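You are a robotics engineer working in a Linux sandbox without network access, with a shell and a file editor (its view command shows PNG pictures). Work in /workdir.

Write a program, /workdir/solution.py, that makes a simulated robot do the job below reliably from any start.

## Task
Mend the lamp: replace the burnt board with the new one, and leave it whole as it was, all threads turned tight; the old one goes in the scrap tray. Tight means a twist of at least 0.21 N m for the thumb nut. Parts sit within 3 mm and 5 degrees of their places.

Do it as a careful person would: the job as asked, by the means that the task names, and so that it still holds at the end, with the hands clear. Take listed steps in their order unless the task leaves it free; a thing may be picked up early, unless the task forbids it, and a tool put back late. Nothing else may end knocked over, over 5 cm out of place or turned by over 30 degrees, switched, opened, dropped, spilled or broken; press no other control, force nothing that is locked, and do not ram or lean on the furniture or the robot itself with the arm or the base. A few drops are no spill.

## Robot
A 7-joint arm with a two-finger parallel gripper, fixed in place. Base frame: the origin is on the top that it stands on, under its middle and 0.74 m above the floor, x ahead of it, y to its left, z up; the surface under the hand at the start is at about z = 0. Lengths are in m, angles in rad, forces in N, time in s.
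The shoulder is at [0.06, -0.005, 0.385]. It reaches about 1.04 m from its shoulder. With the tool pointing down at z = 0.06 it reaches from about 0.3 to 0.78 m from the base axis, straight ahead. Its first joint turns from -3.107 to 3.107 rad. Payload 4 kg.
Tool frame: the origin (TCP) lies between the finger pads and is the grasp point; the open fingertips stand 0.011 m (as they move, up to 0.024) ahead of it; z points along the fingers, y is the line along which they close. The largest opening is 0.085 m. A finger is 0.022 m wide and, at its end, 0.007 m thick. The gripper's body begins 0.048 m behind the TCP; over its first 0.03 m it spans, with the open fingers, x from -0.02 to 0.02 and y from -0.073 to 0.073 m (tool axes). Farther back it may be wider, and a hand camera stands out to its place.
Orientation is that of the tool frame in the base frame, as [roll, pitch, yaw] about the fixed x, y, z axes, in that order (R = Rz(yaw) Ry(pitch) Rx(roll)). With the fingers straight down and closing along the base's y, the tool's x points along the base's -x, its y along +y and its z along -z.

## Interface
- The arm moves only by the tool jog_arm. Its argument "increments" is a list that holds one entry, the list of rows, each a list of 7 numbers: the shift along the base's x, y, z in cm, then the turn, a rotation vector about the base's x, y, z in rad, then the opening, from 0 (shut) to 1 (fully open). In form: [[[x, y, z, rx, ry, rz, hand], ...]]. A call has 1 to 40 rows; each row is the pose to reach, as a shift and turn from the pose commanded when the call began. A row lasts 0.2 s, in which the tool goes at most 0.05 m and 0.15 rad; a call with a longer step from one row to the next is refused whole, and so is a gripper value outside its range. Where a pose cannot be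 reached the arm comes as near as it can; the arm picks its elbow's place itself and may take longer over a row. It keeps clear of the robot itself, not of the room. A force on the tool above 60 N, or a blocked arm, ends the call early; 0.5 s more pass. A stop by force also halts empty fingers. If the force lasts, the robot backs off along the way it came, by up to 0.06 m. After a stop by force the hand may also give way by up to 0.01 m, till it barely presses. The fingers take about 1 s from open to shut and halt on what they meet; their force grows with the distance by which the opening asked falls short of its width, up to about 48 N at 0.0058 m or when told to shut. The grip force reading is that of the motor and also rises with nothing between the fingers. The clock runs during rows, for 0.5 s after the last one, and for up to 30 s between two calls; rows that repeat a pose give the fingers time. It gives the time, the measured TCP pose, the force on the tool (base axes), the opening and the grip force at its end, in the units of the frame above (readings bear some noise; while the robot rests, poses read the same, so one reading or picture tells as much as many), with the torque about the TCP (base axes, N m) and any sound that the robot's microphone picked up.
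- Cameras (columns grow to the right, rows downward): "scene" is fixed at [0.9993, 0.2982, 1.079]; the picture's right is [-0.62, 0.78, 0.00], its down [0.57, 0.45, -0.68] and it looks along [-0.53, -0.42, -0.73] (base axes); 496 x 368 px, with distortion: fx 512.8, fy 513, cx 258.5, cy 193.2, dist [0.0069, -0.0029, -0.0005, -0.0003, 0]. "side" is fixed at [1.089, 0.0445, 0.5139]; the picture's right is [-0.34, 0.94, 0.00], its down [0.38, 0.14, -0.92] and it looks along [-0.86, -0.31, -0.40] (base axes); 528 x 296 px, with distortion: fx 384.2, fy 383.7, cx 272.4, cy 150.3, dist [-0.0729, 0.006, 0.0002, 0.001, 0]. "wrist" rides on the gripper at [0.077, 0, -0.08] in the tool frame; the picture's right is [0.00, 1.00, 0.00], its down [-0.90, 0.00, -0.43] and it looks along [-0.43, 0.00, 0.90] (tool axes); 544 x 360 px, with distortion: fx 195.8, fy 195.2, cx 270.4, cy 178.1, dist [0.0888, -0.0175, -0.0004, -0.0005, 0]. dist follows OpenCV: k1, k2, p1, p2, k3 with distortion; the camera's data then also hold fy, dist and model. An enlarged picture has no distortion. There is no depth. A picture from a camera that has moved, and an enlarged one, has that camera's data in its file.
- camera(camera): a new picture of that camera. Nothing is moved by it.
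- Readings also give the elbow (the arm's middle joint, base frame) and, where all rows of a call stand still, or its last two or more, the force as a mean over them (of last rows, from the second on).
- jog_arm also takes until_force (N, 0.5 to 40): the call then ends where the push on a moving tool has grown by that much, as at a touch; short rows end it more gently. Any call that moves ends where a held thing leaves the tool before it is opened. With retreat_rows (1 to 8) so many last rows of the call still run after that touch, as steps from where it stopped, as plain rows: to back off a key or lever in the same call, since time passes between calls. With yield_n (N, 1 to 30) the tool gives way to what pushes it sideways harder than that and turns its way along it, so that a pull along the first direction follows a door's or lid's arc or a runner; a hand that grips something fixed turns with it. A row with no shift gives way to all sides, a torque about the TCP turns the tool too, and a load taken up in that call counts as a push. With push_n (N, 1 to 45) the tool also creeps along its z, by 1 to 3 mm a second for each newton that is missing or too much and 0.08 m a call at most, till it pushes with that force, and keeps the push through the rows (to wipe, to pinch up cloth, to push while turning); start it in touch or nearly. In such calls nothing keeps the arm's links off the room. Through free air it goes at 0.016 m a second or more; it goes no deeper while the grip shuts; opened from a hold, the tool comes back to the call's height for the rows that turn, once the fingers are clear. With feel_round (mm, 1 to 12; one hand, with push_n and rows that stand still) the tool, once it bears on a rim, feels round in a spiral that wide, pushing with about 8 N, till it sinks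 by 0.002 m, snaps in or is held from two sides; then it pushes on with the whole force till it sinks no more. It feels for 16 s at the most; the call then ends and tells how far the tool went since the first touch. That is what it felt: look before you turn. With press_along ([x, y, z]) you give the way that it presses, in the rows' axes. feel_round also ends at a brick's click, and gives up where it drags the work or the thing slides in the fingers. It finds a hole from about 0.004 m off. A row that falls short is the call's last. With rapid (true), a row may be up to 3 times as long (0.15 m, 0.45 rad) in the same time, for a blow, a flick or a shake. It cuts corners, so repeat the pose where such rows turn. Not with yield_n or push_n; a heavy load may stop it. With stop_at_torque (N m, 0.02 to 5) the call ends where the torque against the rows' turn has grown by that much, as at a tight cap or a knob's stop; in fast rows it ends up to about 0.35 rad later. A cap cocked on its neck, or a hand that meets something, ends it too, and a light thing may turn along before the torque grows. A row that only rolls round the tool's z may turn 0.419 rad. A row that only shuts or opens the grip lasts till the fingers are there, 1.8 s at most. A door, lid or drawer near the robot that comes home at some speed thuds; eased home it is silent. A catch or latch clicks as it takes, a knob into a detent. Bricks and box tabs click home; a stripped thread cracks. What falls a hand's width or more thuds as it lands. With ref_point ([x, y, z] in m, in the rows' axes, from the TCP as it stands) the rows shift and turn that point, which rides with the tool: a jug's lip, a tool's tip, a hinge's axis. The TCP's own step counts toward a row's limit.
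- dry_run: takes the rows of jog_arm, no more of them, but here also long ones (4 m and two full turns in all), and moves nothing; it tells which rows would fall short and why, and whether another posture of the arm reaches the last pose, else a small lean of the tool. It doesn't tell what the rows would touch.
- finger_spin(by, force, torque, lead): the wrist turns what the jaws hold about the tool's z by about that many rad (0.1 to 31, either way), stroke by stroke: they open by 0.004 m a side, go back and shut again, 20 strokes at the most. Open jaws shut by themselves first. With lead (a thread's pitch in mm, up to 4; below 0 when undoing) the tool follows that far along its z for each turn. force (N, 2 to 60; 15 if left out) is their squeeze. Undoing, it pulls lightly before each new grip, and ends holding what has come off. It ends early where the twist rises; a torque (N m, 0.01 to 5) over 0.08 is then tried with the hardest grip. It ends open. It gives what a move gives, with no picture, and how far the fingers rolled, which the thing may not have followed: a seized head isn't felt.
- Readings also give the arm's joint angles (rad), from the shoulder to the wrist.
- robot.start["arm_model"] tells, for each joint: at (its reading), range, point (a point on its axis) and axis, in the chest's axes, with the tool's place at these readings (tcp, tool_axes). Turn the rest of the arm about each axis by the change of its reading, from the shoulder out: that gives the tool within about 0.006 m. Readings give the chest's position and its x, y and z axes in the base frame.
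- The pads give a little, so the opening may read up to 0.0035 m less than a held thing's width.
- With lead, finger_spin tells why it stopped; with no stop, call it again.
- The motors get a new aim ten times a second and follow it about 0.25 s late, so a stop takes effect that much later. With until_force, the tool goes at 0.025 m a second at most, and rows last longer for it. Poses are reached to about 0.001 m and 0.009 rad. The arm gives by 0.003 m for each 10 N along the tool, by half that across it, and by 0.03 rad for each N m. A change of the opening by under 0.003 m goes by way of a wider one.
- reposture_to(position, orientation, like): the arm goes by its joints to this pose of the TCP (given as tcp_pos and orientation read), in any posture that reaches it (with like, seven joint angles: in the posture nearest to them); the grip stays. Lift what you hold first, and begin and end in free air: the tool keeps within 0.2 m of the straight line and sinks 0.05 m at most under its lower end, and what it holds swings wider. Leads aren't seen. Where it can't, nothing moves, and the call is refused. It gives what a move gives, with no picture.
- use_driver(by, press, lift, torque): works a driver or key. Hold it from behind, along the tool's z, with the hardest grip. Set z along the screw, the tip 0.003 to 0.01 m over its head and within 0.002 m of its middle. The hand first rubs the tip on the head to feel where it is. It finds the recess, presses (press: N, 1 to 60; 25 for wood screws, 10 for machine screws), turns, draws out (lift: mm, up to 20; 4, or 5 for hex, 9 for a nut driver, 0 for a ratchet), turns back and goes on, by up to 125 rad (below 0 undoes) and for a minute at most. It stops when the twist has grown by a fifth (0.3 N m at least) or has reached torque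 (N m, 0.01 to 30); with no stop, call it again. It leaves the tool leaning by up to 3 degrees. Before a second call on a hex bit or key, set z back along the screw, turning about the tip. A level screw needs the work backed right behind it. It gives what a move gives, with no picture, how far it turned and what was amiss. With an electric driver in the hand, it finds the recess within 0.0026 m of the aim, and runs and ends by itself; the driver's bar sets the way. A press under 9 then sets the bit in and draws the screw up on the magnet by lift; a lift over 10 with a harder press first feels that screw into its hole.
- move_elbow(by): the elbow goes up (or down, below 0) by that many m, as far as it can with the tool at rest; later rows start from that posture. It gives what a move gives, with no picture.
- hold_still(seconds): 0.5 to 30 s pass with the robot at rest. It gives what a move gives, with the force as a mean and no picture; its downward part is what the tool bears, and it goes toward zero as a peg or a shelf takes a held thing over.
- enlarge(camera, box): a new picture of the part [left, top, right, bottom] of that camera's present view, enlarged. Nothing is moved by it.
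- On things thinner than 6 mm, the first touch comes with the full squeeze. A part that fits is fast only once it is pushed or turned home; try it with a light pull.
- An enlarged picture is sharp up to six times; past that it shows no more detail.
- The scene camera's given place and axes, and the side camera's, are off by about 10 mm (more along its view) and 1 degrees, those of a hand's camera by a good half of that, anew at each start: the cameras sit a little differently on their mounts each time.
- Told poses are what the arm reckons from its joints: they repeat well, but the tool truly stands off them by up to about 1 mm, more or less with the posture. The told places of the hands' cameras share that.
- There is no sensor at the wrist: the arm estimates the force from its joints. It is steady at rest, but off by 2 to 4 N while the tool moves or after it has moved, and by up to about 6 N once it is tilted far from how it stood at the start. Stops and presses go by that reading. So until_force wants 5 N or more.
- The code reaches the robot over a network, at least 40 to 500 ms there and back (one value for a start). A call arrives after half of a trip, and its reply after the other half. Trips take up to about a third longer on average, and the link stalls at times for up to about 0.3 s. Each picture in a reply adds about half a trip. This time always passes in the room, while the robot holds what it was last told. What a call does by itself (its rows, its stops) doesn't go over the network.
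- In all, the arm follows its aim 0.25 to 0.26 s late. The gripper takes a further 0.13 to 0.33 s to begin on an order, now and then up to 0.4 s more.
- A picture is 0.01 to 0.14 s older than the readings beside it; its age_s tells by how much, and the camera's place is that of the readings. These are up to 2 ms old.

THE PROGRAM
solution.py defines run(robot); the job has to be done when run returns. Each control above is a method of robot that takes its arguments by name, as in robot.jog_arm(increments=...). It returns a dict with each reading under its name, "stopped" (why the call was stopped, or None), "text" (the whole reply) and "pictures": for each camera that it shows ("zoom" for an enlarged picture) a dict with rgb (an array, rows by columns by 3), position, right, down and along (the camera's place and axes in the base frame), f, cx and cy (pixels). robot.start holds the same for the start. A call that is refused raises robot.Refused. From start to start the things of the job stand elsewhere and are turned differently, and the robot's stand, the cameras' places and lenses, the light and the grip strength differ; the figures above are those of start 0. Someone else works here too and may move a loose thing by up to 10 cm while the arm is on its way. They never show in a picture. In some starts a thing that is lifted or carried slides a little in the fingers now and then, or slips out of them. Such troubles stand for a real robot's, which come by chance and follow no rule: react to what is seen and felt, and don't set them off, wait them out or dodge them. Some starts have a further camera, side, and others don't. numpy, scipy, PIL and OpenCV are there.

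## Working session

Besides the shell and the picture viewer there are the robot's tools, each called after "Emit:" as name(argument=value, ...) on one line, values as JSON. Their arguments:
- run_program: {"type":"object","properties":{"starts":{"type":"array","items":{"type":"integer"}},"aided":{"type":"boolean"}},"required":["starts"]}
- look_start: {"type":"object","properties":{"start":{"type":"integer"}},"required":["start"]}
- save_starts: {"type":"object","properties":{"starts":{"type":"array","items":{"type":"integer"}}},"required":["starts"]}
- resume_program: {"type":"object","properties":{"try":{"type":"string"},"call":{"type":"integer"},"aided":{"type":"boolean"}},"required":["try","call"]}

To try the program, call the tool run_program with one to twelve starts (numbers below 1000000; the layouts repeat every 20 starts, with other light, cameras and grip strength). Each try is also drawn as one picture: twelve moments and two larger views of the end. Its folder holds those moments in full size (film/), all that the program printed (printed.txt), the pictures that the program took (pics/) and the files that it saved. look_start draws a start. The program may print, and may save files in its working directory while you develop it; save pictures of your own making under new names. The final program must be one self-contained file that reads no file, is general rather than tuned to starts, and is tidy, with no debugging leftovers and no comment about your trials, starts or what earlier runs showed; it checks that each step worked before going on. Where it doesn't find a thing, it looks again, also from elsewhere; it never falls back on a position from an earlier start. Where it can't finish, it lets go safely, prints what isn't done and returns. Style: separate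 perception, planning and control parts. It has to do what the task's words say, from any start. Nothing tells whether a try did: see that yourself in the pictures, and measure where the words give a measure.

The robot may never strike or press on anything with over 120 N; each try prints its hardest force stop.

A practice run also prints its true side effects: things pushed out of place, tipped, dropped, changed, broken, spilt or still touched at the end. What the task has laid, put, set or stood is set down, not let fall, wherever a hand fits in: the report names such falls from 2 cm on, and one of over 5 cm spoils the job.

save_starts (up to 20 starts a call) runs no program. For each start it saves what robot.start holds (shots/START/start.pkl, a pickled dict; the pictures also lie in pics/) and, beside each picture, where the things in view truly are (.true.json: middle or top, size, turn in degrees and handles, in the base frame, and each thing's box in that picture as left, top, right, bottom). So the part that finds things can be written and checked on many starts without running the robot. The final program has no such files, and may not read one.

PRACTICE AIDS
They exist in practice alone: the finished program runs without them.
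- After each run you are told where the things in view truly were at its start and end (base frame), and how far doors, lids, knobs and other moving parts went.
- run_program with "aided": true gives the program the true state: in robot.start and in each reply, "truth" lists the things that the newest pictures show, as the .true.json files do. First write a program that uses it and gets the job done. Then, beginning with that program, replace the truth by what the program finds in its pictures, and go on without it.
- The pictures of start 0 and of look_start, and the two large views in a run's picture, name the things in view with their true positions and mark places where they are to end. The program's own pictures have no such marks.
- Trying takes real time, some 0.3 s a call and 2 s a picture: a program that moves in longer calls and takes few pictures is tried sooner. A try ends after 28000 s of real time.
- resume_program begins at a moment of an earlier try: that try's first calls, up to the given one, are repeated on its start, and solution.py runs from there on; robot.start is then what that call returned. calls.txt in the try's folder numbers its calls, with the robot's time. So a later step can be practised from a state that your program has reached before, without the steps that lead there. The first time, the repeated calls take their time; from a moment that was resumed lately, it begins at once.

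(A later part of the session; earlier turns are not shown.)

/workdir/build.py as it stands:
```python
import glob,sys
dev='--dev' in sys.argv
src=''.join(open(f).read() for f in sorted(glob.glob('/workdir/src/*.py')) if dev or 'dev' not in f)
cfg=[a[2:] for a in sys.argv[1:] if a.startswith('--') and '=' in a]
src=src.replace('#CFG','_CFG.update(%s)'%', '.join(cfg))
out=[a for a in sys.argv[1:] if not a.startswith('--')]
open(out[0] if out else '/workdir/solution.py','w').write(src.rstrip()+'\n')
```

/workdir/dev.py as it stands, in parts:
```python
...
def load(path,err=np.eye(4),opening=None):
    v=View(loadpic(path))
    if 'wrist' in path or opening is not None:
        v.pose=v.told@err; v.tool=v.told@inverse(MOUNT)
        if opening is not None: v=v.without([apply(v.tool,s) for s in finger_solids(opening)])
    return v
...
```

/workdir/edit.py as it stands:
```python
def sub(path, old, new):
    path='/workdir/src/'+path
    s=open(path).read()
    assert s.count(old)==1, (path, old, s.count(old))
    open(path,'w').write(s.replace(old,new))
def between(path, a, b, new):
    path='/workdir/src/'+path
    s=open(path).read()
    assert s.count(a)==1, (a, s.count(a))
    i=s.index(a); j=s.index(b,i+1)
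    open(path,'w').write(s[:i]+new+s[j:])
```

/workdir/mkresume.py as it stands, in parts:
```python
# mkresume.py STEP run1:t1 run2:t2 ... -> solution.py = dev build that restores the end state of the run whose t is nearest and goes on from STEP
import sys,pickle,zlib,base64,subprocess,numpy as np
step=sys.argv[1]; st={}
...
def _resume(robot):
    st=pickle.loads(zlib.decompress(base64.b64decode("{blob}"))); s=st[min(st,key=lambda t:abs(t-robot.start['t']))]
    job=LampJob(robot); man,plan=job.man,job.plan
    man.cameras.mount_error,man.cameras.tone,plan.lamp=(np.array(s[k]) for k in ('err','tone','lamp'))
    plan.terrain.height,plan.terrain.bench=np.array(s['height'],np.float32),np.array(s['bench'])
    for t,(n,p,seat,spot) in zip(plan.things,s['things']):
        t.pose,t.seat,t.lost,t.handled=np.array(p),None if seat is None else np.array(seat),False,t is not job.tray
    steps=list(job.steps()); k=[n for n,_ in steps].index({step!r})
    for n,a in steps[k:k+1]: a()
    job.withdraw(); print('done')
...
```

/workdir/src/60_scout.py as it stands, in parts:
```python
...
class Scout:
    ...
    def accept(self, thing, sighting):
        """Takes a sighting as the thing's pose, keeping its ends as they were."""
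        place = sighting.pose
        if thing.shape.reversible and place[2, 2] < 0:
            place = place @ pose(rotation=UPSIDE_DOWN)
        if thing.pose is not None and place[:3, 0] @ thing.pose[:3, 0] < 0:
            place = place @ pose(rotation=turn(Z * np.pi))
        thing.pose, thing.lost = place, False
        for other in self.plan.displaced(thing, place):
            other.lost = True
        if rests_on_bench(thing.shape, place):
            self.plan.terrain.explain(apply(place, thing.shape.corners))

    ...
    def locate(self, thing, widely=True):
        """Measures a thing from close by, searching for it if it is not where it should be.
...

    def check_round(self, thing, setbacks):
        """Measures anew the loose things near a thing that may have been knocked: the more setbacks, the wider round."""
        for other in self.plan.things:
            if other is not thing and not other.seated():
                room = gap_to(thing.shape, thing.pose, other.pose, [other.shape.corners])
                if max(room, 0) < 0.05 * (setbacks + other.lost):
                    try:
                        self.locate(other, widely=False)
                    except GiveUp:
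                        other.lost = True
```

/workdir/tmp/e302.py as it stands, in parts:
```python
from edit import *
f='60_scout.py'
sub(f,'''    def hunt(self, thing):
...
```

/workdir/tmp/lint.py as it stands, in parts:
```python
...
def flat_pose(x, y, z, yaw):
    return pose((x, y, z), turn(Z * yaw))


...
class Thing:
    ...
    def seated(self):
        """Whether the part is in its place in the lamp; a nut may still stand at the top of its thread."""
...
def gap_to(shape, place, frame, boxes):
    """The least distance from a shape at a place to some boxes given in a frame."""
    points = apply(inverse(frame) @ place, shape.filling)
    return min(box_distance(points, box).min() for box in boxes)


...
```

Emit:
run_program(starts=[118], aided=true)

```text
start 118: the program ran to its end; ended at 153 s after 74 calls; force stops 0; side effects: none; picture: runs/032_start118/film.png
truly, at the start (base frame, m): board middle [0.825, -0.164, 0.009], turned 2.0 degrees; reflector middle [0.45, -0.187, 0.08], turned -180.0 degrees; lamp window middle [0.45, -0.187, 0.093], turned -180.0 degrees; amber shield middle [0.45, -0.187, 0.096], turned -180.0 degrees; thumb nut middle [0.535, -0.187, 0.113], turned -180.0 degrees; thumb nut middle [0.365, -0.187, 0.113], turned -180.0 degrees; burnt board middle [0.45, -0.187, 0.064], turned -180.0 degrees; scrap top [0.07, -0.24, 0.004], turned -180.0 degrees; leaflet middle [0.373, -0.469, 0.133], turned -178.0 degrees; lid middle [0.17, -0.05, 0.164], turned 173.0 degrees; scrap tray middle [0.07, -0.24, 0.015], turned -180.0 degrees
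truly, at the end (base frame, m): board middle [0.825, -0.164, 0.009], turned 2.0 degrees; reflector middle [0.45, -0.187, 0.08], turned -180.0 degrees; lamp window middle [0.45, -0.187, 0.093], turned -180.0 degrees; amber shield middle [0.45, -0.187, 0.096], turned -180.0 degrees; thumb nut middle [0.535, -0.187, 0.113], turned -180.0 degrees; thumb nut middle [0.365, -0.187, 0.113], turned -180.0 degrees; burnt board middle [0.45, -0.187, 0.064], turned -180.0 degrees; scrap top [0.07, -0.24, 0.004], turned -180.0 degrees
0 lines; last:
```

```bash
cd /workdir && cat > tmp/e303.py <<'EOF'
from edit import *
between('60_scout.py','    def check_round(self','                        other.lost = True\n','''    def check_round(self, thing, setbacks):
        """Measures anew the loose things round a thing, which may have been knocked; the further, the more setbacks."""
        for other in self.plan.things:
            if other is not thing and not other.seated():
                room = gap_to(thing.shape, thing.pose, other.pose, [other.shape.corners])
                if max(room, 0) < 0.05 * (setbacks + other.lost):
                    with contextlib.suppress(Trouble, GiveUp):
                        self.locate(other, widely=False)
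''')
sub('60_scout.py','''                        self.locate(other, widely=False)
                        other.lost = True
''','''                        self.locate(other, widely=False)
''')
EOF
PYTHONPATH=. python3 tmp/e303.py && tail -14 src/60_scout.py && python3 lint.py | grep -v shadows
cat > tmp/t32.py <<'EOF'
from dev import *
s=pickle.load(open('runs/032_start118/state.pkl','rb'))
P={'shield':(.450,-.054,.007,np.pi),'window':(.615,-.291,.006,np.pi),'reflector':(.704,-.066,.007,np.pi),'first thumb nut':(.286,-.263,.01,0),'second thumb nut':(.645,-.201,.01,0),'burnt board':(.44,-.15,.13,np.pi)}
s['things']=[(n,flat_pose(*P[n]) if n in P else p,seat,spot) for n,p,seat,spot in s['things']]
os.makedirs('runs/x_118',exist_ok=True); pickle.dump(s,open('runs/x_118/state.pkl','wb'))
EOF
PYTHONPATH=.:$PYTHONPATH python3 tmp/t32.py && sed -i 's/for n,a in steps\[k:k+1\]: a()/for n,a in steps[k:k+{int(os.environ.get("N",1))}]: a()/; s/^import sys,pickle/import os,sys,pickle/' mkresume.py && N=5 python3 mkresume.py "put the burnt board in the scrap tray" x_118:800 && tail -4 solution.py
```

```text
                if sighting.quality > SURE and (swing or abs(sighting.pose[2, 3] - centre[2]) < 1.5 * MM):
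                    return self.accept(thing, sighting)
        self.hunt(thing, widely)

    def check_round(self, thing, setbacks):
        """Measures anew the loose things round a thing, which may have been knocked; the further, the more setbacks."""
        for other in self.plan.things:
            if other is not thing and not other.seated():
                room = gap_to(thing.shape, thing.pose, other.pose, [other.shape.corners])
                if max(room, 0) < 0.05 * (setbacks + other.lost):
                    with contextlib.suppress(Trouble, GiveUp):
                        self.locate(other, widely=False)


long [] lines 2207
        t.pose,t.seat,t.lost,t.handled=np.array(p),None if seat is None else np.array(seat),False,t is not job.tray
    steps=list(job.steps()); k=[n for n,_ in steps].index('put the burnt board in the scrap tray')
    for n,a in steps[k:k+5]: a()
    job.withdraw(); print('done')
```

Emit:
resume_program(try="031_start118", call=421, aided=false)

```text
start 118: the program ran to its end; ended at 1541 s after 331 calls; force stops 0; side effects: none; picture: runs/033_start118/film.png
truly, at the start (base frame, m): board middle [0.825, -0.164, 0.009], turned 2.0 degrees; reflector middle [0.45, -0.187, 0.08], turned -180.0 degrees; lamp window middle [0.45, -0.187, 0.093], turned -180.0 degrees; amber shield middle [0.45, -0.187, 0.096], turned -180.0 degrees; thumb nut middle [0.535, -0.187, 0.113], turned -180.0 degrees; thumb nut middle [0.365, -0.187, 0.113], turned -180.0 degrees; burnt board middle [0.45, -0.187, 0.064], turned -180.0 degrees; scrap top [0.07, -0.24, 0.004], turned -180.0 degrees; leaflet middle [0.373, -0.469, 0.133], turned -178.0 degrees; lid middle [0.17, -0.05, 0.164], turned 173.0 degrees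; scrap tray middle [0.07, -0.24, 0.015], turned -180.0 degrees
truly, at the end (base frame, m): board middle [0.45, -0.187, 0.064], turned 0.0 degrees; reflector middle [0.45, -0.186, 0.08], turned -180.0 degrees; lamp window middle [0.45, -0.187, 0.093], turned 180.0 degrees; amber shield middle [0.45, -0.186, 0.096], turned -180.0 degrees; thumb nut middle [0.645, -0.201, 0.01], turned -131.0 degrees; thumb nut middle [0.286, -0.263, 0.01], turned -136.0 degrees; burnt board middle [0.071, -0.247, 0.013], turned 180.0 degrees; scrap top [0.07, -0.24, 0.004], turned -180.0 degrees; lid middle [0.17, -0.05, 0.164], turned 173.0 degrees; leaflet middle [0.373, -0.469, 0.133], turned -178.0 degrees; full ink bottle middle [0.17, -0.05, 0.084], turned 173.0 degrees
2 lines; last: done
```

```bash
cd /workdir && cp bak/solution_030.py solution.py; grep -E "hunt|nudge|take|PRINT|let go|turn_over" runs/033_start118/log.txt | cut -c1-130 | head -24; cp -r src bak/src_0620
```

```text
[9 833s] hunt burnt board   q [-0.4  0.5 -0.1  1.9  0.   0.8 -0.6]
[27 870s] hunt shield   q [-0.1  0.8  0.1  1.8 -0.1  0.8 -1.1]
[45 923s] nudge burnt board  q [ 0.1  0.8  0.2  1.8 -0.2  0.8 -1. ]
[52 957s] hunt burnt board   q [-0.3  0.8 -0.1  2.1  0.1  0.3 -0.2]
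[71 995s] nudge burnt board  q [ 0.   0.8  0.3  1.8 -0.4  0.6 -0.9]
[78 1017s] hunt burnt board   q [-0.2  0.9 -0.   1.8  0.   0.5 -0. ]
[97 1070s] hunt reflector   q [ 0.   0.9  0.4  1.5 -0.4  0.8 -0.9]
[115 1131s] take burnt board (590.3 -85.6 25.3 y0.3 t180.0) 0.058  q [-0.   1.2  0.3  0.7 -0.3  1.3 -1.1]
[135 1178s]    -> ('let go at (70.8 -247.3 12.9 y-179.9 t180.0)', 'tool (69.1 -247.0 64.9 y-0.3 t179.4)')
[135 1178s] hunt burnt board   q [-1.5  0.8  0.1  2.5  0.5 -0.2  1.1]
[161 1264s] take new board (819.4 -164.0 27.7 y1.9 t160.0) 0.058  q [-0.3  1.3 -0.5  0.5  0.5  1.2  0.1]
[165 1269s] PRINT Trying again: the new board is no longer where it was.
[173 1282s] hunt new board   q [-0.3  1.3 -0.4  0.5  0.4  1.2 -0.8]
[194 1323s] take new board (857.0 -203.9 27.8 y-1.9 t150.0) 0.058  q [-0.2  1.2  0.3  0.7 -0.3  0.9 -1.1]
[213 1357s]    -> ('let go at (674.6 39.4 9.0 y0.1 t0.0)', 'tool (665.0 38.5 63.7 y0.2 t149.0)')
[217 1363s] take new board (674.0 39.5 25.3 y0.8 t180.0) 0.058  q [ 0.1  1.   0.1  1.2 -0.1  1.   0. ]
[240 1401s]    -> ('let go at (450.2 -186.2 64.0 y0.1 t0.0)', 'tool (448.8 -187.6 118.9 y0.3 t179.4)')
[247 1412s] take reflector (753.3 -63.3 23.7 y0.6 t180.0) 0.07  q [-0.1  1.2  0.1  0.7 -0.1  1.2  0.1]
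[268 1446s]    -> ('let go at (450.2 -186.2 80.0 y-179.9 t0.0)', 'tool (449.4 -186.9 132.4 y0.4 t178.9)')
[275 1456s] take window (615.5 -290.6 23.7 y0.4 t180.0) 0.07  q [-0.5  1.1  0.   1.1 -0.   1.   0.5]
[298 1492s]    -> ('let go at (450.2 -186.2 93.0 y-179.9 t0.0)', 'tool (450.3 -186.7 148.9 y0.0 t179.5)')
[305 1501s] take shield (450.6 -32.3 21.7 y-2.8 t180.0) 0.08  q [-0.1  0.8  0.   1.8 -0.   0.7  0.1]
[326 1534s]    -> ('let go at (450.2 -186.2 96.0 y-179.9 t0.0)', 'tool (449.5 -185.9 147.0 y0.3 t179.4)')
[331 1541s] PRINT done
```

```bash
cd /workdir && python3 build.py --dev --drop=0.3 --seed=2 --cap=4500
```

```text
(no output)
```

Emit:
run_program(starts=[120,121,122,123,124,125,126,127,128,129,130,131], aided=true)

```text
start 120: the program ran to its end; ended at 3397 s after 1736 calls; force stops 0; side effects: none; picture: runs/034_start120/film.png
truly, at the start (base frame, m): board middle [0.49, -0.325, 0.009], turned 53.0 degrees; reflector middle [0.5, -0.187, 0.08], turned -180.0 degrees; amber shield middle [0.5, -0.187, 0.096], turned -180.0 degrees; thumb nut middle [0.585, -0.187, 0.113], turned -180.0 degrees; thumb nut middle [0.415, -0.187, 0.113], turned -180.0 degrees; burnt board middle [0.5, -0.187, 0.064], turned -180.0 degrees; scrap top [0.12, -0.24, 0.004], turned -180.0 degrees; lid middle [0.22, -0.05, 0.164], turned 173.0 degrees; full ink bottle middle [0.22, -0.05, 0.084], turned 173.0 degrees
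truly, at the end (base frame, m): board middle [0.5, -0.186, 0.064], turned 0.0 degrees; reflector middle [0.5, -0.187, 0.08], turned -180.0 degrees; amber shield middle [0.5, -0.187, 0.096], turned -180.0 degrees; thumb nut middle [0.585, -0.187, 0.113], turned 123.0 degrees; thumb nut middle [0.415, -0.187, 0.113], turned -178.0 degrees; burnt board middle [0.121, -0.24, 0.013], turned -180.0 degrees; scrap top [0.12, -0.24, 0.004], turned -180.0 degrees; lid middle [0.22, -0.05, 0.164], turned 173.0 degrees; full ink bottle middle [0.22, -0.05, 0.084], turned 173.0 degrees; leaflet middle [0.376, -0.538, 0.133], turned 172.0 degrees
22 lines; last: The lamp is mended and the burnt board is in the scrap tray.

start 121: the program ran to its end; ended at 2362 s after 1136 calls; force stops 0; side effects: none; picture: runs/034_start121/film.png
truly, at the start (base frame, m): board middle [0.217, 0.236, 0.009], turned -29.0 degrees; reflector middle [0.327, 0.38, 0.08], turned 45.0 degrees; lamp window middle [0.327, 0.38, 0.093], turned 45.0 degrees; amber shield middle [0.327, 0.38, 0.096], turned 45.0 degrees; thumb nut middle [0.267, 0.32, 0.113], turned 45.0 degrees; thumb nut middle [0.387, 0.44, 0.113], turned 45.0 degrees; burnt board middle [0.327, 0.38, 0.064], turned 45.0 degrees; scrap top [0.558, 0.686, 0.004], turned 45.0 degrees; lid middle [0.622, 0.481, 0.164], turned 38.0 degrees; full ink bottle middle [0.622, 0.481, 0.084], turned 38.0 degrees
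truly, at the end (base frame, m): board middle [0.328, 0.38, 0.064], turned 45.0 degrees; reflector middle [0.328, 0.38, 0.08], turned 45.0 degrees; lamp window middle [0.327, 0.38, 0.093], turned 45.0 degrees; amber shield middle [0.328, 0.38, 0.096], turned 45.0 degrees; thumb nut middle [0.267, 0.32, 0.113], turned -83.0 degrees; thumb nut middle [0.387, 0.44, 0.113], turned -62.0 degrees; burnt board middle [0.562, 0.688, 0.013], turned 45.0 degrees; scrap top [0.559, 0.686, 0.004], turned 45.0 degrees; lid middle [0.622, 0.481, 0.164], turned 38.0 degrees; full ink bottle middle [0.622, 0.481, 0.084], turned 38.0 degrees; leaflet middle [0.043, 0.562, 0.133], turned 53.0 degrees
10 lines; last: The lamp is mended and the burnt board is in the scrap tray.

start 122: the program ran to its end; ended at 2043 s after 1036 calls; force stops 0; side effects: none; picture: runs/034_start122/film.png
truly, at the start (base frame, m): board middle [0.165, 0.246, 0.009], turned 61.0 degrees; reflector middle [0.4, 0.137, 0.08], turned 0.0 degrees; lamp window middle [0.4, 0.137, 0.093], turned 0.0 degrees; amber shield middle [0.4, 0.137, 0.096], turned 0.0 degrees; thumb nut middle [0.315, 0.137, 0.113], turned 0.0 degrees; thumb nut middle [0.485, 0.137, 0.113], turned 0.0 degrees; burnt board middle [0.4, 0.137, 0.064], turned 0.0 degrees; scrap top [0.78, 0.19, 0.004], turned 0.0 degrees; lid middle [0.68, 0.0, 0.164], turned -7.0 degrees; full ink bottle middle [0.68, 0.0, 0.084], turned -7.0 degrees
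truly, at the end (base frame, m): board middle [0.4, 0.137, 0.064], turned 0.0 degrees; reflector middle [0.4, 0.137, 0.08], turned 0.0 degrees; lamp window middle [0.4, 0.137, 0.093], turned 0.0 degrees; amber shield middle [0.4, 0.137, 0.096], turned 0.0 degrees; thumb nut middle [0.315, 0.137, 0.113], turned -53.0 degrees; thumb nut middle [0.485, 0.137, 0.113], turned 113.0 degrees; burnt board middle [0.78, 0.189, 0.013], turned 0.0 degrees; scrap top [0.78, 0.19, 0.004], turned 0.0 degrees; lid middle [0.68, 0.0, 0.164], turned -7.0 degrees; full ink bottle middle [0.68, 0.0, 0.084], turned -7.0 degrees; leaflet middle [0.357, 0.481, 0.133], turned 1.0 degrees
9 lines; last: The lamp is mended and the burnt board is in the scrap tray.

start 123: the program ran to its end; ended at 2613 s after 1270 calls; force stops 0; side effects: none; picture: runs/034_start123/film.png
truly, at the start (base frame, m): board middle [-0.003, 0.257, 0.009], turned 147.0 degrees; reflector middle [0.35, 0.187, 0.08], turned 0.0 degrees; lamp window middle [0.35, 0.187, 0.093], turned 0.0 degrees; amber shield middle [0.35, 0.187, 0.096], turned 0.0 degrees; thumb nut middle [0.265, 0.187, 0.113], turned 0.0 degrees; thumb nut middle [0.435, 0.187, 0.113], turned 0.0 degrees; burnt board middle [0.35, 0.187, 0.064], turned 0.0 degrees; scrap top [0.73, 0.24, 0.004], turned 0.0 degrees; leaflet middle [0.451, 0.527, 0.133], turned 10.0 degrees
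truly, at the end (base frame, m): board middle [0.35, 0.187, 0.064], turned 0.0 degrees; reflector middle [0.35, 0.186, 0.08], turned 0.0 degrees; lamp window middle [0.35, 0.186, 0.093], turned 0.0 degrees; amber shield middle [0.35, 0.187, 0.096], turned 0.0 degrees; thumb nut middle [0.265, 0.187, 0.113], turned -38.0 degrees; thumb nut middle [0.435, 0.187, 0.113], turned 155.0 degrees; burnt board middle [0.731, 0.24, 0.013], turned 0.0 degrees; scrap top [0.731, 0.24, 0.004], turned 0.0 degrees; lid middle [0.63, 0.05, 0.164], turned -7.0 degrees; full ink bottle middle [0.63, 0.05, 0.084], turned -7.0 degrees; leaflet middle [0.451, 0.527, 0.133], turned 10.0 degrees
14 lines; last: The lamp is mended and the burnt board is in the scrap tray.

start 124: the program ran to its end; ended at 2680 s after 1342 calls; force stops 0; side effects: none; picture: runs/034_start124/film.png
truly, at the start (base frame, m): board middle [0.911, -0.161, 0.009], turned 86.0 degrees; reflector middle [0.55, -0.187, 0.08], turned -180.0 degrees; lamp window middle [0.55, -0.187, 0.093], turned -180.0 degrees; amber shield middle [0.55, -0.187, 0.096], turned -180.0 degrees; thumb nut middle [0.635, -0.187, 0.113], turned -180.0 degrees; thumb nut middle [0.465, -0.187, 0.113], turned -180.0 degrees; burnt board middle [0.55, -0.187, 0.064], turned -180.0 degrees; scrap top [0.17, -0.24, 0.004], turned -180.0 degrees; lid middle [0.27, -0.05, 0.164], turned 173.0 degrees
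truly, at the end (base frame, m): board middle [0.55, -0.187, 0.064], turned 180.0 degrees; reflector middle [0.549, -0.186, 0.08], turned -180.0 degrees; lamp window middle [0.55, -0.187, 0.093], turned -180.0 degrees; amber shield middle [0.55, -0.188, 0.096], turned 180.0 degrees; thumb nut middle [0.635, -0.187, 0.113], turned -176.0 degrees; thumb nut middle [0.465, -0.187, 0.113], turned 69.0 degrees; burnt board middle [0.171, -0.24, 0.013], turned -180.0 degrees; scrap top [0.17, -0.24, 0.004], turned 180.0 degrees; lid middle [0.27, -0.05, 0.164], turned 173.0 degrees; leaflet middle [0.609, -0.491, 0.133], turned -179.0 degrees; full ink bottle middle [0.27, -0.05, 0.084], turned 173.0 degrees
11 lines; last: The lamp is mended and the burnt board is in the scrap tray.

start 125: the program ran to its end; ended at 2378 s after 1025 calls; force stops 0; side effects: none; picture: runs/034_start125/film.png
truly, at the start (base frame, m): board middle [0.727, 0.512, 0.009], turned 168.0 degrees; reflector middle [0.521, 0.257, 0.08], turned -135.0 degrees; lamp window middle [0.521, 0.257, 0.093], turned -135.0 degrees; amber shield middle [0.521, 0.257, 0.096], turned -135.0 degrees; thumb nut middle [0.581, 0.317, 0.113], turned -135.0 degrees; thumb nut middle [0.461, 0.197, 0.113], turned -135.0 degrees; burnt board middle [0.521, 0.257, 0.064], turned -135.0 degrees; scrap top [0.29, -0.05, 0.004], turned -135.0 degrees; lid middle [0.226, 0.156, 0.164], turned -142.0 degrees; full ink bottle middle [0.226, 0.156, 0.084], turned -142.0 degrees; scrap tray middle [0.29, -0.05, 0.015], turned -135.0 degrees; leaflet middle [0.777, 0.126, 0.133], turned -150.0 degrees
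truly, at the end (base frame, m): board middle [0.521, 0.257, 0.064], turned -135.0 degrees; reflector middle [0.522, 0.256, 0.08], turned -135.0 degrees; lamp window middle [0.521, 0.256, 0.093], turned -135.0 degrees; amber shield middle [0.522, 0.256, 0.096], turned -135.0 degrees; thumb nut middle [0.581, 0.317, 0.113], turned -115.0 degrees; thumb nut middle [0.461, 0.197, 0.113], turned 81.0 degrees; burnt board middle [0.291, -0.049, 0.013], turned -136.0 degrees; scrap top [0.29, -0.05, 0.004], turned -135.0 degrees; lid middle [0.226, 0.156, 0.164], turned -142.0 degrees; leaflet middle [0.777, 0.126, 0.133], turned -150.0 degrees; full ink bottle middle [0.226, 0.156, 0.084], turned -142.0 degrees
9 lines; last: The lamp is mended and the burnt board is in the scrap tray.

start 126: the program ran to its end; ended at 2120 s after 1158 calls; force stops 0; side effects: none; picture: runs/034_start126/film.png
truly, at the start (base frame, m): board middle [0.303, 0.328, 0.009], turned -166.0 degrees; reflector middle [0.4, 0.137, 0.08], turned 0.0 degrees; lamp window middle [0.4, 0.137, 0.093], turned 0.0 degrees; amber shield middle [0.4, 0.137, 0.096], turned 0.0 degrees; thumb nut middle [0.315, 0.137, 0.113], turned 0.0 degrees; thumb nut middle [0.485, 0.137, 0.113], turned 0.0 degrees; burnt board middle [0.4, 0.137, 0.064], turned 0.0 degrees; scrap top [0.78, 0.19, 0.004], turned 0.0 degrees; lid middle [0.68, 0.0, 0.164], turned -7.0 degrees; leaflet middle [0.435, 0.506, 0.133], turned -1.0 degrees
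truly, at the end (base frame, m): board middle [0.4, 0.137, 0.064], turned 180.0 degrees; reflector middle [0.401, 0.137, 0.08], turned 0.0 degrees; lamp window middle [0.401, 0.137, 0.093], turned 0.0 degrees; amber shield middle [0.401, 0.137, 0.096], turned 0.0 degrees; thumb nut middle [0.315, 0.137, 0.113], turned -38.0 degrees; thumb nut middle [0.485, 0.137, 0.113], turned 149.0 degrees; burnt board middle [0.78, 0.189, 0.013], turned 0.0 degrees; scrap top [0.78, 0.19, 0.004], turned 0.0 degrees; lid middle [0.68, 0.0, 0.164], turned -7.0 degrees; full ink bottle middle [0.68, 0.0, 0.084], turned -7.0 degrees; leaflet middle [0.435, 0.506, 0.133], turned -1.0 degrees
9 lines; last: The lamp is mended and the burnt board is in the scrap tray.

start 127: the program ran to its end; ended at 2953 s after 1334 calls; force stops 0; side effects: none; picture: runs/034_start127/film.png
truly, at the start (base frame, m): board middle [0.86, -0.33, 0.009], turned -156.0 degrees; reflector middle [0.5, -0.187, 0.08], turned -180.0 degrees; lamp window middle [0.5, -0.187, 0.093], turned 180.0 degrees; amber shield middle [0.5, -0.187, 0.096], turned -180.0 degrees; thumb nut middle [0.585, -0.187, 0.113], turned 180.0 degrees; thumb nut middle [0.415, -0.187, 0.113], turned 180.0 degrees; scrap top [0.12, -0.24, 0.004], turned 180.0 degrees; leaflet middle [0.421, -0.533, 0.133], turned 170.0 degrees; lid middle [0.22, -0.05, 0.164], turned 173.0 degrees; scrap tray middle [0.12, -0.24, 0.015], turned 180.0 degrees
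truly, at the end (base frame, m): board middle [0.5, -0.187, 0.064], turned 180.0 degrees; reflector middle [0.5, -0.187, 0.08], turned -180.0 degrees; lamp window middle [0.5, -0.188, 0.093], turned 180.0 degrees; amber shield middle [0.5, -0.188, 0.096], turned -180.0 degrees; thumb nut middle [0.585, -0.187, 0.113], turned -163.0 degrees; thumb nut middle [0.415, -0.187, 0.113], turned 149.0 degrees; burnt board middle [0.121, -0.24, 0.013], turned -1.0 degrees; scrap top [0.12, -0.24, 0.004], turned 180.0 degrees; lid middle [0.22, -0.05, 0.164], turned 173.0 degrees; full ink bottle middle [0.22, -0.05, 0.084], turned 173.0 degrees; leaflet middle [0.421, -0.533, 0.133], turned 170.0 degrees
15 lines; last: The lamp is mended and the burnt board is in the scrap tray.

start 128: the program ran to its end; ended at 2437 s after 1222 calls; force stops 0; side effects: none; picture: runs/034_start128/film.png
truly, at the start (base frame, m): board middle [0.395, -0.038, 0.009], turned -40.0 degrees; reflector middle [0.469, 0.238, 0.08], turned 45.0 degrees; amber shield middle [0.469, 0.238, 0.096], turned 45.0 degrees; thumb nut middle [0.409, 0.178, 0.113], turned 45.0 degrees; thumb nut middle [0.529, 0.299, 0.113], turned 45.0 degrees; burnt board middle [0.469, 0.238, 0.064], turned 45.0 degrees; scrap top [0.7, 0.545, 0.004], turned 45.0 degrees; leaflet middle [0.207, 0.404, 0.133], turned 27.0 degrees
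truly, at the end (base frame, m): board middle [0.468, 0.238, 0.064], turned 45.0 degrees; reflector middle [0.47, 0.239, 0.08], turned 45.0 degrees; amber shield middle [0.469, 0.238, 0.096], turned 45.0 degrees; thumb nut middle [0.409, 0.178, 0.113], turned -46.0 degrees; thumb nut middle [0.529, 0.299, 0.113], turned -151.0 degrees; burnt board middle [0.702, 0.546, 0.013], turned 45.0 degrees; scrap top [0.7, 0.545, 0.004], turned 45.0 degrees; lid middle [0.764, 0.34, 0.164], turned 38.0 degrees; leaflet middle [0.207, 0.404, 0.133], turned 27.0 degrees; full ink bottle middle [0.764, 0.34, 0.084], turned 38.0 degrees
14 lines; last: The lamp is mended and the burnt board is in the scrap tray.

start 129: the program ran to its end; ended at 2070 s after 1118 calls; force stops 0; side effects: none; picture: runs/034_start129/film.png
truly, at the start (base frame, m): board middle [0.762, -0.117, 0.009], turned -162.0 degrees; reflector middle [0.55, -0.187, 0.08], turned -180.0 degrees; lamp window middle [0.55, -0.187, 0.093], turned -180.0 degrees; amber shield middle [0.55, -0.187, 0.096], turned -180.0 degrees; thumb nut middle [0.635, -0.187, 0.113], turned -180.0 degrees; thumb nut middle [0.465, -0.187, 0.113], turned -180.0 degrees; burnt board middle [0.55, -0.187, 0.064], turned -180.0 degrees; scrap top [0.17, -0.24, 0.004], turned -180.0 degrees; lid middle [0.27, -0.05, 0.164], turned 173.0 degrees; full ink bottle middle [0.27, -0.05, 0.084], turned 173.0 degrees
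truly, at the end (base frame, m): board middle [0.551, -0.187, 0.064], turned -180.0 degrees; reflector middle [0.551, -0.187, 0.08], turned 180.0 degrees; lamp window middle [0.551, -0.187, 0.093], turned -180.0 degrees; amber shield middle [0.549, -0.188, 0.096], turned 180.0 degrees; thumb nut middle [0.635, -0.187, 0.113], turned 36.0 degrees; thumb nut middle [0.465, -0.187, 0.113], turned 105.0 degrees; burnt board middle [0.174, -0.241, 0.013], turned 180.0 degrees; scrap top [0.17, -0.24, 0.004], turned -180.0 degrees; lid middle [0.27, -0.05, 0.164], turned 173.0 degrees; leaflet middle [0.644, -0.46, 0.133], turned -168.0 degrees; full ink bottle middle [0.27, -0.05, 0.084], turned 173.0 degrees
8 lines; last: The lamp is mended and the burnt board is in the scrap tray.

start 130: the program ran to its end; ended at 2383 s after 1194 calls; force stops 0; side effects: none; picture: runs/034_start130/film.png
truly, at the start (base frame, m): board middle [0.281, -0.095, 0.009], turned -151.0 degrees; reflector middle [0.5, -0.163, 0.08], turned 0.0 degrees; amber shield middle [0.5, -0.163, 0.096], turned 0.0 degrees; thumb nut middle [0.415, -0.163, 0.113], turned 0.0 degrees; thumb nut middle [0.585, -0.163, 0.113], turned 0.0 degrees; burnt board middle [0.5, -0.163, 0.064], turned 0.0 degrees; scrap top [0.88, -0.11, 0.004], turned 0.0 degrees; leaflet middle [0.404, 0.121, 0.133], turned -7.0 degrees
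truly, at the end (base frame, m): board middle [0.501, -0.163, 0.064], turned 180.0 degrees; reflector middle [0.5, -0.164, 0.08], turned 0.0 degrees; amber shield middle [0.5, -0.163, 0.096], turned 0.0 degrees; thumb nut middle [0.415, -0.163, 0.113], turned -16.0 degrees; thumb nut middle [0.585, -0.163, 0.113], turned 16.0 degrees; burnt board middle [0.885, -0.111, 0.013], turned 0.0 degrees; scrap top [0.88, -0.11, 0.004], turned 0.0 degrees; lid middle [0.78, -0.3, 0.164], turned -7.0 degrees; leaflet middle [0.404, 0.121, 0.133], turned -7.0 degrees; full ink bottle middle [0.78, -0.3, 0.084], turned -7.0 degrees
12 lines; last: The lamp is mended and the burnt board is in the scrap tray.

start 131: the program ran to its end; ended at 3943 s after 1609 calls; force stops 4, the hardest at 65 N; side effects: uv nut1 on the floor; picture: runs/034_start131/film.png
truly, at the start (base frame, m): board middle [0.034, 0.296, 0.009], turned -166.0 degrees; reflector middle [0.45, 0.187, 0.08], turned 0.0 degrees; lamp window middle [0.45, 0.187, 0.093], turned 0.0 degrees; amber shield middle [0.45, 0.187, 0.096], turned 0.0 degrees; thumb nut middle [0.365, 0.187, 0.113], turned 0.0 degrees; thumb nut middle [0.535, 0.187, 0.113], turned 0.0 degrees; burnt board middle [0.45, 0.187, 0.064], turned 0.0 degrees; scrap top [0.83, 0.24, 0.004], turned 0.0 degrees; leaflet middle [0.415, 0.496, 0.133], turned 6.0 degrees
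truly, at the end (base frame, m): board middle [0.45, 0.187, 0.064], turned -180.0 degrees; reflector middle [0.451, 0.187, 0.08], turned 0.0 degrees; lamp window middle [0.45, 0.187, 0.093], turned 0.0 degrees; amber shield middle [0.45, 0.187, 0.096], turned 0.0 degrees; thumb nut middle [0.286, 0.293, 0.01], turned 53.0 degrees; burnt board middle [0.83, 0.239, 0.013], turned 0.0 degrees; scrap top [0.83, 0.24, 0.004], turned 0.0 degrees; leaflet middle [0.582, 0.46, 0.133], turned 28.0 degrees
17 lines; last: Stopped: the first thumb nut is nowhere to be seen. Not done: screw on the first thumb nut; screw the second t
```

```bash
cd /workdir && cp bak/solution_030.py solution.py; python3 t22.py 034 | tail -3 | cut -c1-200; grep -nE "INJECTED|PRINT|jog_arm \{\}|hunt" runs/034_start131/log.txt | cut -c1-190 | tail -32
```

```text
034 131  724 inj first thum z153 st6 tk4 tr0     - 522.2 267.7 10.1 179.9 0.82 err [ 0.2 -0.3 0.1] yaw 11.5 true tilt 180
034 131  882 inj first thum z 63 st2 tk2 tr1     - 603.3 289.8 10.0 180.0 0.78 err [-0.7 -1.2 0. ] yaw 18.6 true tilt 180
034 131  938 NAT first thum z308 st52 tk1 tr6     - 285.8 292.3 10.0 0.0 0.91 err [-0.2 -0.7 0. ] yaw 6.6 true tilt 0
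230:[725 1359s] hunt first thumb nut   q [ 0.5  0.7  0.2  1.6 -0.2  0.9  0.3]
244:[770 1468s] hunt first thumb nut   q [-0.9  1.6 -0.6  2.3  0.5 -1.   1.1]
258:[816 1563s] hunt first thumb nut   q [ 0.4  1.  -0.1  1.9 -0.2 -0.4  0.3]
279:[882 1682s] INJECTED DROP first thumb nut [0.5995, 0.3118, 0.0631]
280:[882 1682s] PRINT Trying again: the thing slipped out of the fingers.
282:[883 1689s] hunt first thumb nut   q [ 0.7  1.1  0.4  1.1 -0.4  1.   0.2]
289:[916 1783s] PRINT Trying again: the fingers did not close on the first thumb nut.
297:[938 1838s]     jog_arm {} stopped in row 36: the held thing left the tool; the command ['out of reach, approached as far as the arm can: row 36 (row 36: joint 6 at its end (1 is at the 
298:[938 1838s] PRINT Trying again: the thing slipped out of the fingers.
300:[939 1839s]     jog_arm {}  ['out of reach, approached as far as the arm can: row 4 (row 4: joint 6 at its end (1 is at the shoulder); short by 0.004 m and 0.0 rad)', 'heard: thud, thud'
301:[939 1839s] hunt first thumb nut   q [-0.2  1.  -0.5  0.7 -0.   2.1 -0.7]
319:[1031 2133s] PRINT Trying again: the first thumb nut lies where the hand cannot get at it.
321:[1032 2138s] hunt first thumb nut   q [ 1.1  0.7  0.3  1.8 -0.2  0.8 -0.7]
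332:[1081 2312s] PRINT Trying again: the first thumb nut lies where the hand cannot get at it.
334:[1082 2317s] hunt first thumb nut   q [ 1.1  0.7  0.3  1.8 -0.2  0.8 -0.7]
343:[1119 2439s] PRINT Trying again: the first thumb nut lies where the hand cannot get at it.
345:[1120 2443s] hunt first thumb nut   q [ 1.2  0.7  0.5  1.9 -0.4  0.9 -0.6]
355:[1160 2581s] PRINT Trying again: the first thumb nut lies where the hand cannot get at it.
357:[1161 2586s] hunt first thumb nut   q [ 1.   0.7  0.2  1.8 -0.1  0.8 -0.8]
364:[1186 2666s] PRINT Trying again: the first thumb nut lies where the hand cannot get at it.
366:[1187 2671s] hunt first thumb nut   q [ 1.1  0.7  0.2  1.8 -0.2  0.8 -0.8]
375:[1227 2820s]     jog_arm {} stopped in row 13: the force on the tool passed its limit at [] z165.2 F [-1.9, -3.1, 0.6] Mz 0.03 w 0.0852
376:[1228 2825s]     jog_arm {} stopped in row 19: the arm was blocked (hand on something ou [] z168.8 F [-2.6, -3.3, -5.2] Mz -0.1 w 0.0852
377:[1229 2829s]     jog_arm {} stopped in row 17: the force on the tool passed its limit at [] z135.3 F [-2.2, -2.6, -3.0] Mz -0.25 w 0.0852
381:[1243 2867s]     jog_arm {} stopped in row 16: the arm was blocked (hand on something ou [] z322.8 F [-1.8, -2.2, -1.1] Mz -0.16 w 0.0852
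384:[1254 2894s]     jog_arm {} stopped in row 5: the force on the tool passed its limit at  [] z243.9 F [-2.0, -1.8, -1.6] Mz -0.15 w 0.0852
399:[1316 3058s] PRINT Trying again: the first thumb nut is no longer where it was.
403:[1326 3073s] hunt first thumb nut   q [ 0.5  0.7 -0.1  1.8  0.1  0.6  0.2]
425:[1438 3432s]     jog_arm {} stopped in row 8: the force on the tool passed its limit at  [] z120.3 F [-0.4, -3.0, -2.0] Mz -0.3 w 0.0852
476:    self.hunt(thing, widely)
480:  File "solution.py", line 1702, in hunt
484:[1608 3917s] PRINT Stopped: the first thumb nut is nowhere to be seen. Not done: screw on the first thumb nut; screw the second thumb nut tight; screw the first thumb nut tight; check th
```

View /workdir/runs/034_start131/film.png

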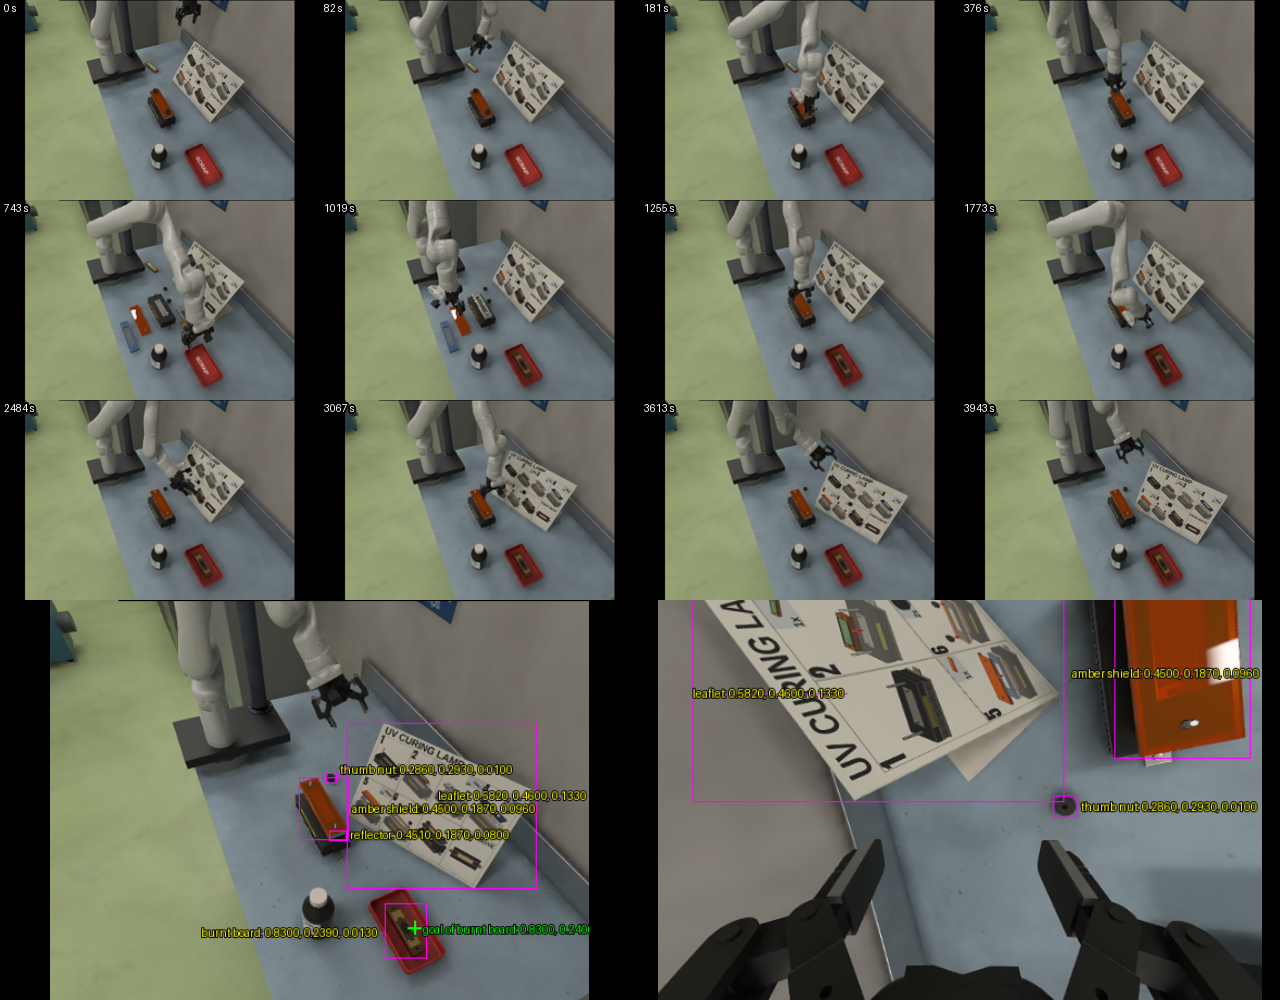

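```bash
cd /workdir && sed -n '286,297p;302,318p' runs/034_start131/log.txt | cut -c1-210; echo ...; sed -n '367,376p' runs/034_start131/log.txt | cut -c1-200
```

```text
[905 1737s]    -> (['(603.3 290.4 10.0 y-9.4 t180.0) q0.78', '(603.5 290.4 10.8 y115.2 t177.4) q0.73', '(604.8 293.1 13.8 y121.8 t90.0) q0.55'], 'err [-0.7 -0.6  0. ] yaw 18.6 true tilt 180')
[905 1737s] take first thumb nut (604.8 274.7 28.4 y-84.4 t150.0) 0.05  q [ 0.8  1.1  0.7  1.2 -0.7  1.1 -0.8]
[910 1774s]    confirm NUT (603.3 289.8 10.0 y-9.4 t180.0) q0.78 1 err [-0.7 -1.2  0. ] yaw 18.6 true tilt 180 
[916 1783s] PRINT Trying again: the fingers did not close on the first thumb nut.
[916 1783s] recover  q [ 0.4  1.2  0.4  1.4 -1.2  1.  -0.8]
[923 1794s]    confirm NUT (605.9 294.0 10.1 y-9.4 t180.0) q0.76 1 err [-0.1 -1.   0.1] yaw 18.6 true tilt 180 from (603.3 289.8 10.0 y-9.4 t180.0)
[923 1794s] take first thumb nut (586.8 297.2 27.0 y-9.4 t135.0) 0.05  q [ 0.7  1.1  0.6  1.2 -0.6  1.  -0.2]
[928 1819s]    confirm NUT (604.6 294.7 10.1 y-9.4 t180.0) q0.80 1 err [-1.4 -0.3  0.1] yaw 18.6 true tilt 180 
[937 1829s]    find_in_hand NUT (606.8 293.9 21.2 y-9.6 t179.7) q0.68 err [-1.2 -0.1 -1.8] yaw 24.4 true tilt 177 from (604.4 294.7 23.1 y-9.4 t179.8)
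[937 1829s]    -> grip x0.6 y0.5 z29.1 pitch -134.6 w0.0240
[937 1829s]    -> armed None
[938 1838s]     jog_arm {} stopped in row 36: the held thing left the tool; the command ['out of reach, approached as far as the arm can: row 36 (row 36: joint 6 at its end (1 is at the shoulder); short by 0.00
[939 1839s] study first thumb nut [0.527 0.069 0.   ] {'close': False} q [-0.2  1.  -0.5  0.7 -0.   2.1 -0.7]
[949 1857s]    -> (['(811.0 218.1 37.6 y128.3 t40.7) q0.83', '(753.6 617.5 13.8 y64.7 t90.0) q0.77', '(830.8 232.1 19.9 y175.4 t63.0) q0.74'], 'err [525.  -74.9  27.6] yaw 75.3 true tilt 0')
[949 1857s] study first thumb nut [0.811 0.218 0.038] {'close': True} q [-0.4  0.8 -0.9  1.7  0.7  1.   0.6]
[961 1893s]    -> (['(833.1 242.5 16.9 y12.8 t115.9) q0.43', '(832.0 243.1 24.2 y47.8 t110.2) q0.42', '(833.5 237.8 10.0 y-123.7 t0.0) q0.40'], 'err [547.1 -50.5   6.9] yaw -40.2 true tilt 0')
[961 1893s] study first thumb nut [0.754 0.618 0.014] {'close': True} q [ 0.2  1.3 -0.5  0.5  0.5  1.3 -1.3]
[963 1929s] reposture (636.1 167.6 380.0 y16.2 t180.0)  q [ 0.   0.9 -0.8  0.8  0.6  1.6 -0.3]
[976 1948s]    -> (['(534.5 186.2 113.0 y-0.4 t0.0) q0.00'], 'err [ 248.5 -106.8  103. ] yaw -53.4 true tilt 0')
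[976 1948s] study first thumb nut [0.837 0.244 0.017] {'close': True} q [ 0.5  0.8 -0.4  1.1  0.4  0.8  1. ]
[988 1988s]    -> (['(830.7 240.1 25.2 y13.4 t95.6) q0.40', '(833.9 241.8 16.8 y-9.8 t116.0) q0.38', '(836.2 238.3 12.4 y-72.3 t53.0) q0.33'], 'err [544.7 -52.9  15.2] yaw -39.6 true tilt 0')
[988 1988s] study first thumb nut [ 0.45   0.187 -0.   ] {'close': False} q [ 0.4  1.2  0.2  0.8 -0.2  0.8 -1.1]
[997 2034s]    -> (['(-79.5 455.6 13.8 y152.0 t89.9) q0.76', '(-54.6 443.7 20.2 y146.1 t96.7) q0.73', '(-53.6 440.9 16.9 y164.4 t116.1) q0.70'], 'err [-365.5  162.6    3.8] yaw -81.0 true tilt 0')
[997 2034s] study first thumb nut [-0.079  0.456  0.014] {'close': True} q [ 0.1  0.6 -0.5  1.8  0.3  0.8  0.9]
[1012 2075s]    -> (['(534.5 186.2 113.0 y-0.4 t0.0) q0.00'], 'err [ 248.5 -106.8  103. ] yaw -53.4 true tilt 0')
[1012 2075s] study first thumb nut [0.283 0.412 0.014] {'close': True} q [ 1.8  0.8 -0.   1.7  0.   0.6 -1.2]
[1027 2096s]    -> (['(287.3 396.8 14.0 y179.2 t90.1) q0.76', '(298.3 403.1 16.8 y171.5 t116.0) q0.43', '(295.8 404.3 12.4 y-134.1 t53.0) q0.43'], 'err [  1.3 103.8   4. ] yaw -53.8 true tilt 0')
[1031 2133s]    confirm NUT (285.8 292.3 10.0 y-120.4 t0.0) q0.91 1 err [-0.2 -0.7  0. ] yaw 6.6 true tilt 0 
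[1031 2133s] nudge first thumb nut  q [ 1.1  0.8  0.2  1.9 -0.2  0.7 -0.7]
...
[1187 2671s] study first thumb nut [0.285 0.396 0.   ] {'close': False} q [ 1.1  0.7  0.2  1.8 -0.2  0.8 -0.8]
[1196 2685s]    -> (['(157.8 -89.1 13.8 y-107.6 t90.1) q0.68', '(304.2 399.6 13.9 y-162.7 t90.0) q0.64', '(152.7 -77.0 12.6 y70.7 t84.8) q0.61'], 'err [-128.2 -382.1    3.8] yaw 19.4 true tilt 0')
[1196 2685s] study first thumb nut [ 0.158 -0.089  0.014] {'close': True} q [ 0.8  0.4 -0.4  2.   0.2  0.6  1. ]
[1208 2725s]    -> (['(109.1 -6.3 13.9 y-40.1 t90.0) q0.10', '(98.7 -78.2 13.9 y25.8 t90.1) q0.09', '(103.2 -77.1 10.2 y167.7 t0.0) q0.09'], 'err [-176.9 -299.3    3.9] yaw 86.9 true tilt 0')
[1208 2725s] study first thumb nut [0.304 0.4   0.014] {'close': True} q [-0.1  0.7  1.   2.4 -0.7  0.8 -0.3]
[1220 2772s]    -> (['(303.2 400.0 13.8 y-162.6 t90.0) q0.56', '(298.3 404.6 12.4 y-146.9 t53.0) q0.50', '(296.5 407.5 10.1 y45.4 t0.0) q0.49'], 'err [ 17.2 107.    3.8] yaw -35.6 true tilt 0')
[1220 2772s] study first thumb nut [0.079 0.683 0.017] {'close': True} q [ 1.3  0.8  0.3  2.5  0.3 -0.7  0.8]
[1222 2808s] reposture (286.9 353.4 380.0 y57.3 t180.0)  q [ 0.9  0.3 -0.1  1.6  0.   1.3 -0. ]
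[1227 2820s]     jog_arm {} stopped in row 13: the force on the tool passed its limit at [] z165.2 F [-1.9, -3.1, 0.6] Mz 0.03 w 0.0852
[1228 2825s]     jog_arm {} stopped in row 19: the arm was blocked (hand on something ou [] z168.8 F [-2.6, -3.3, -5.2] Mz -0.1 w 0.0852
```

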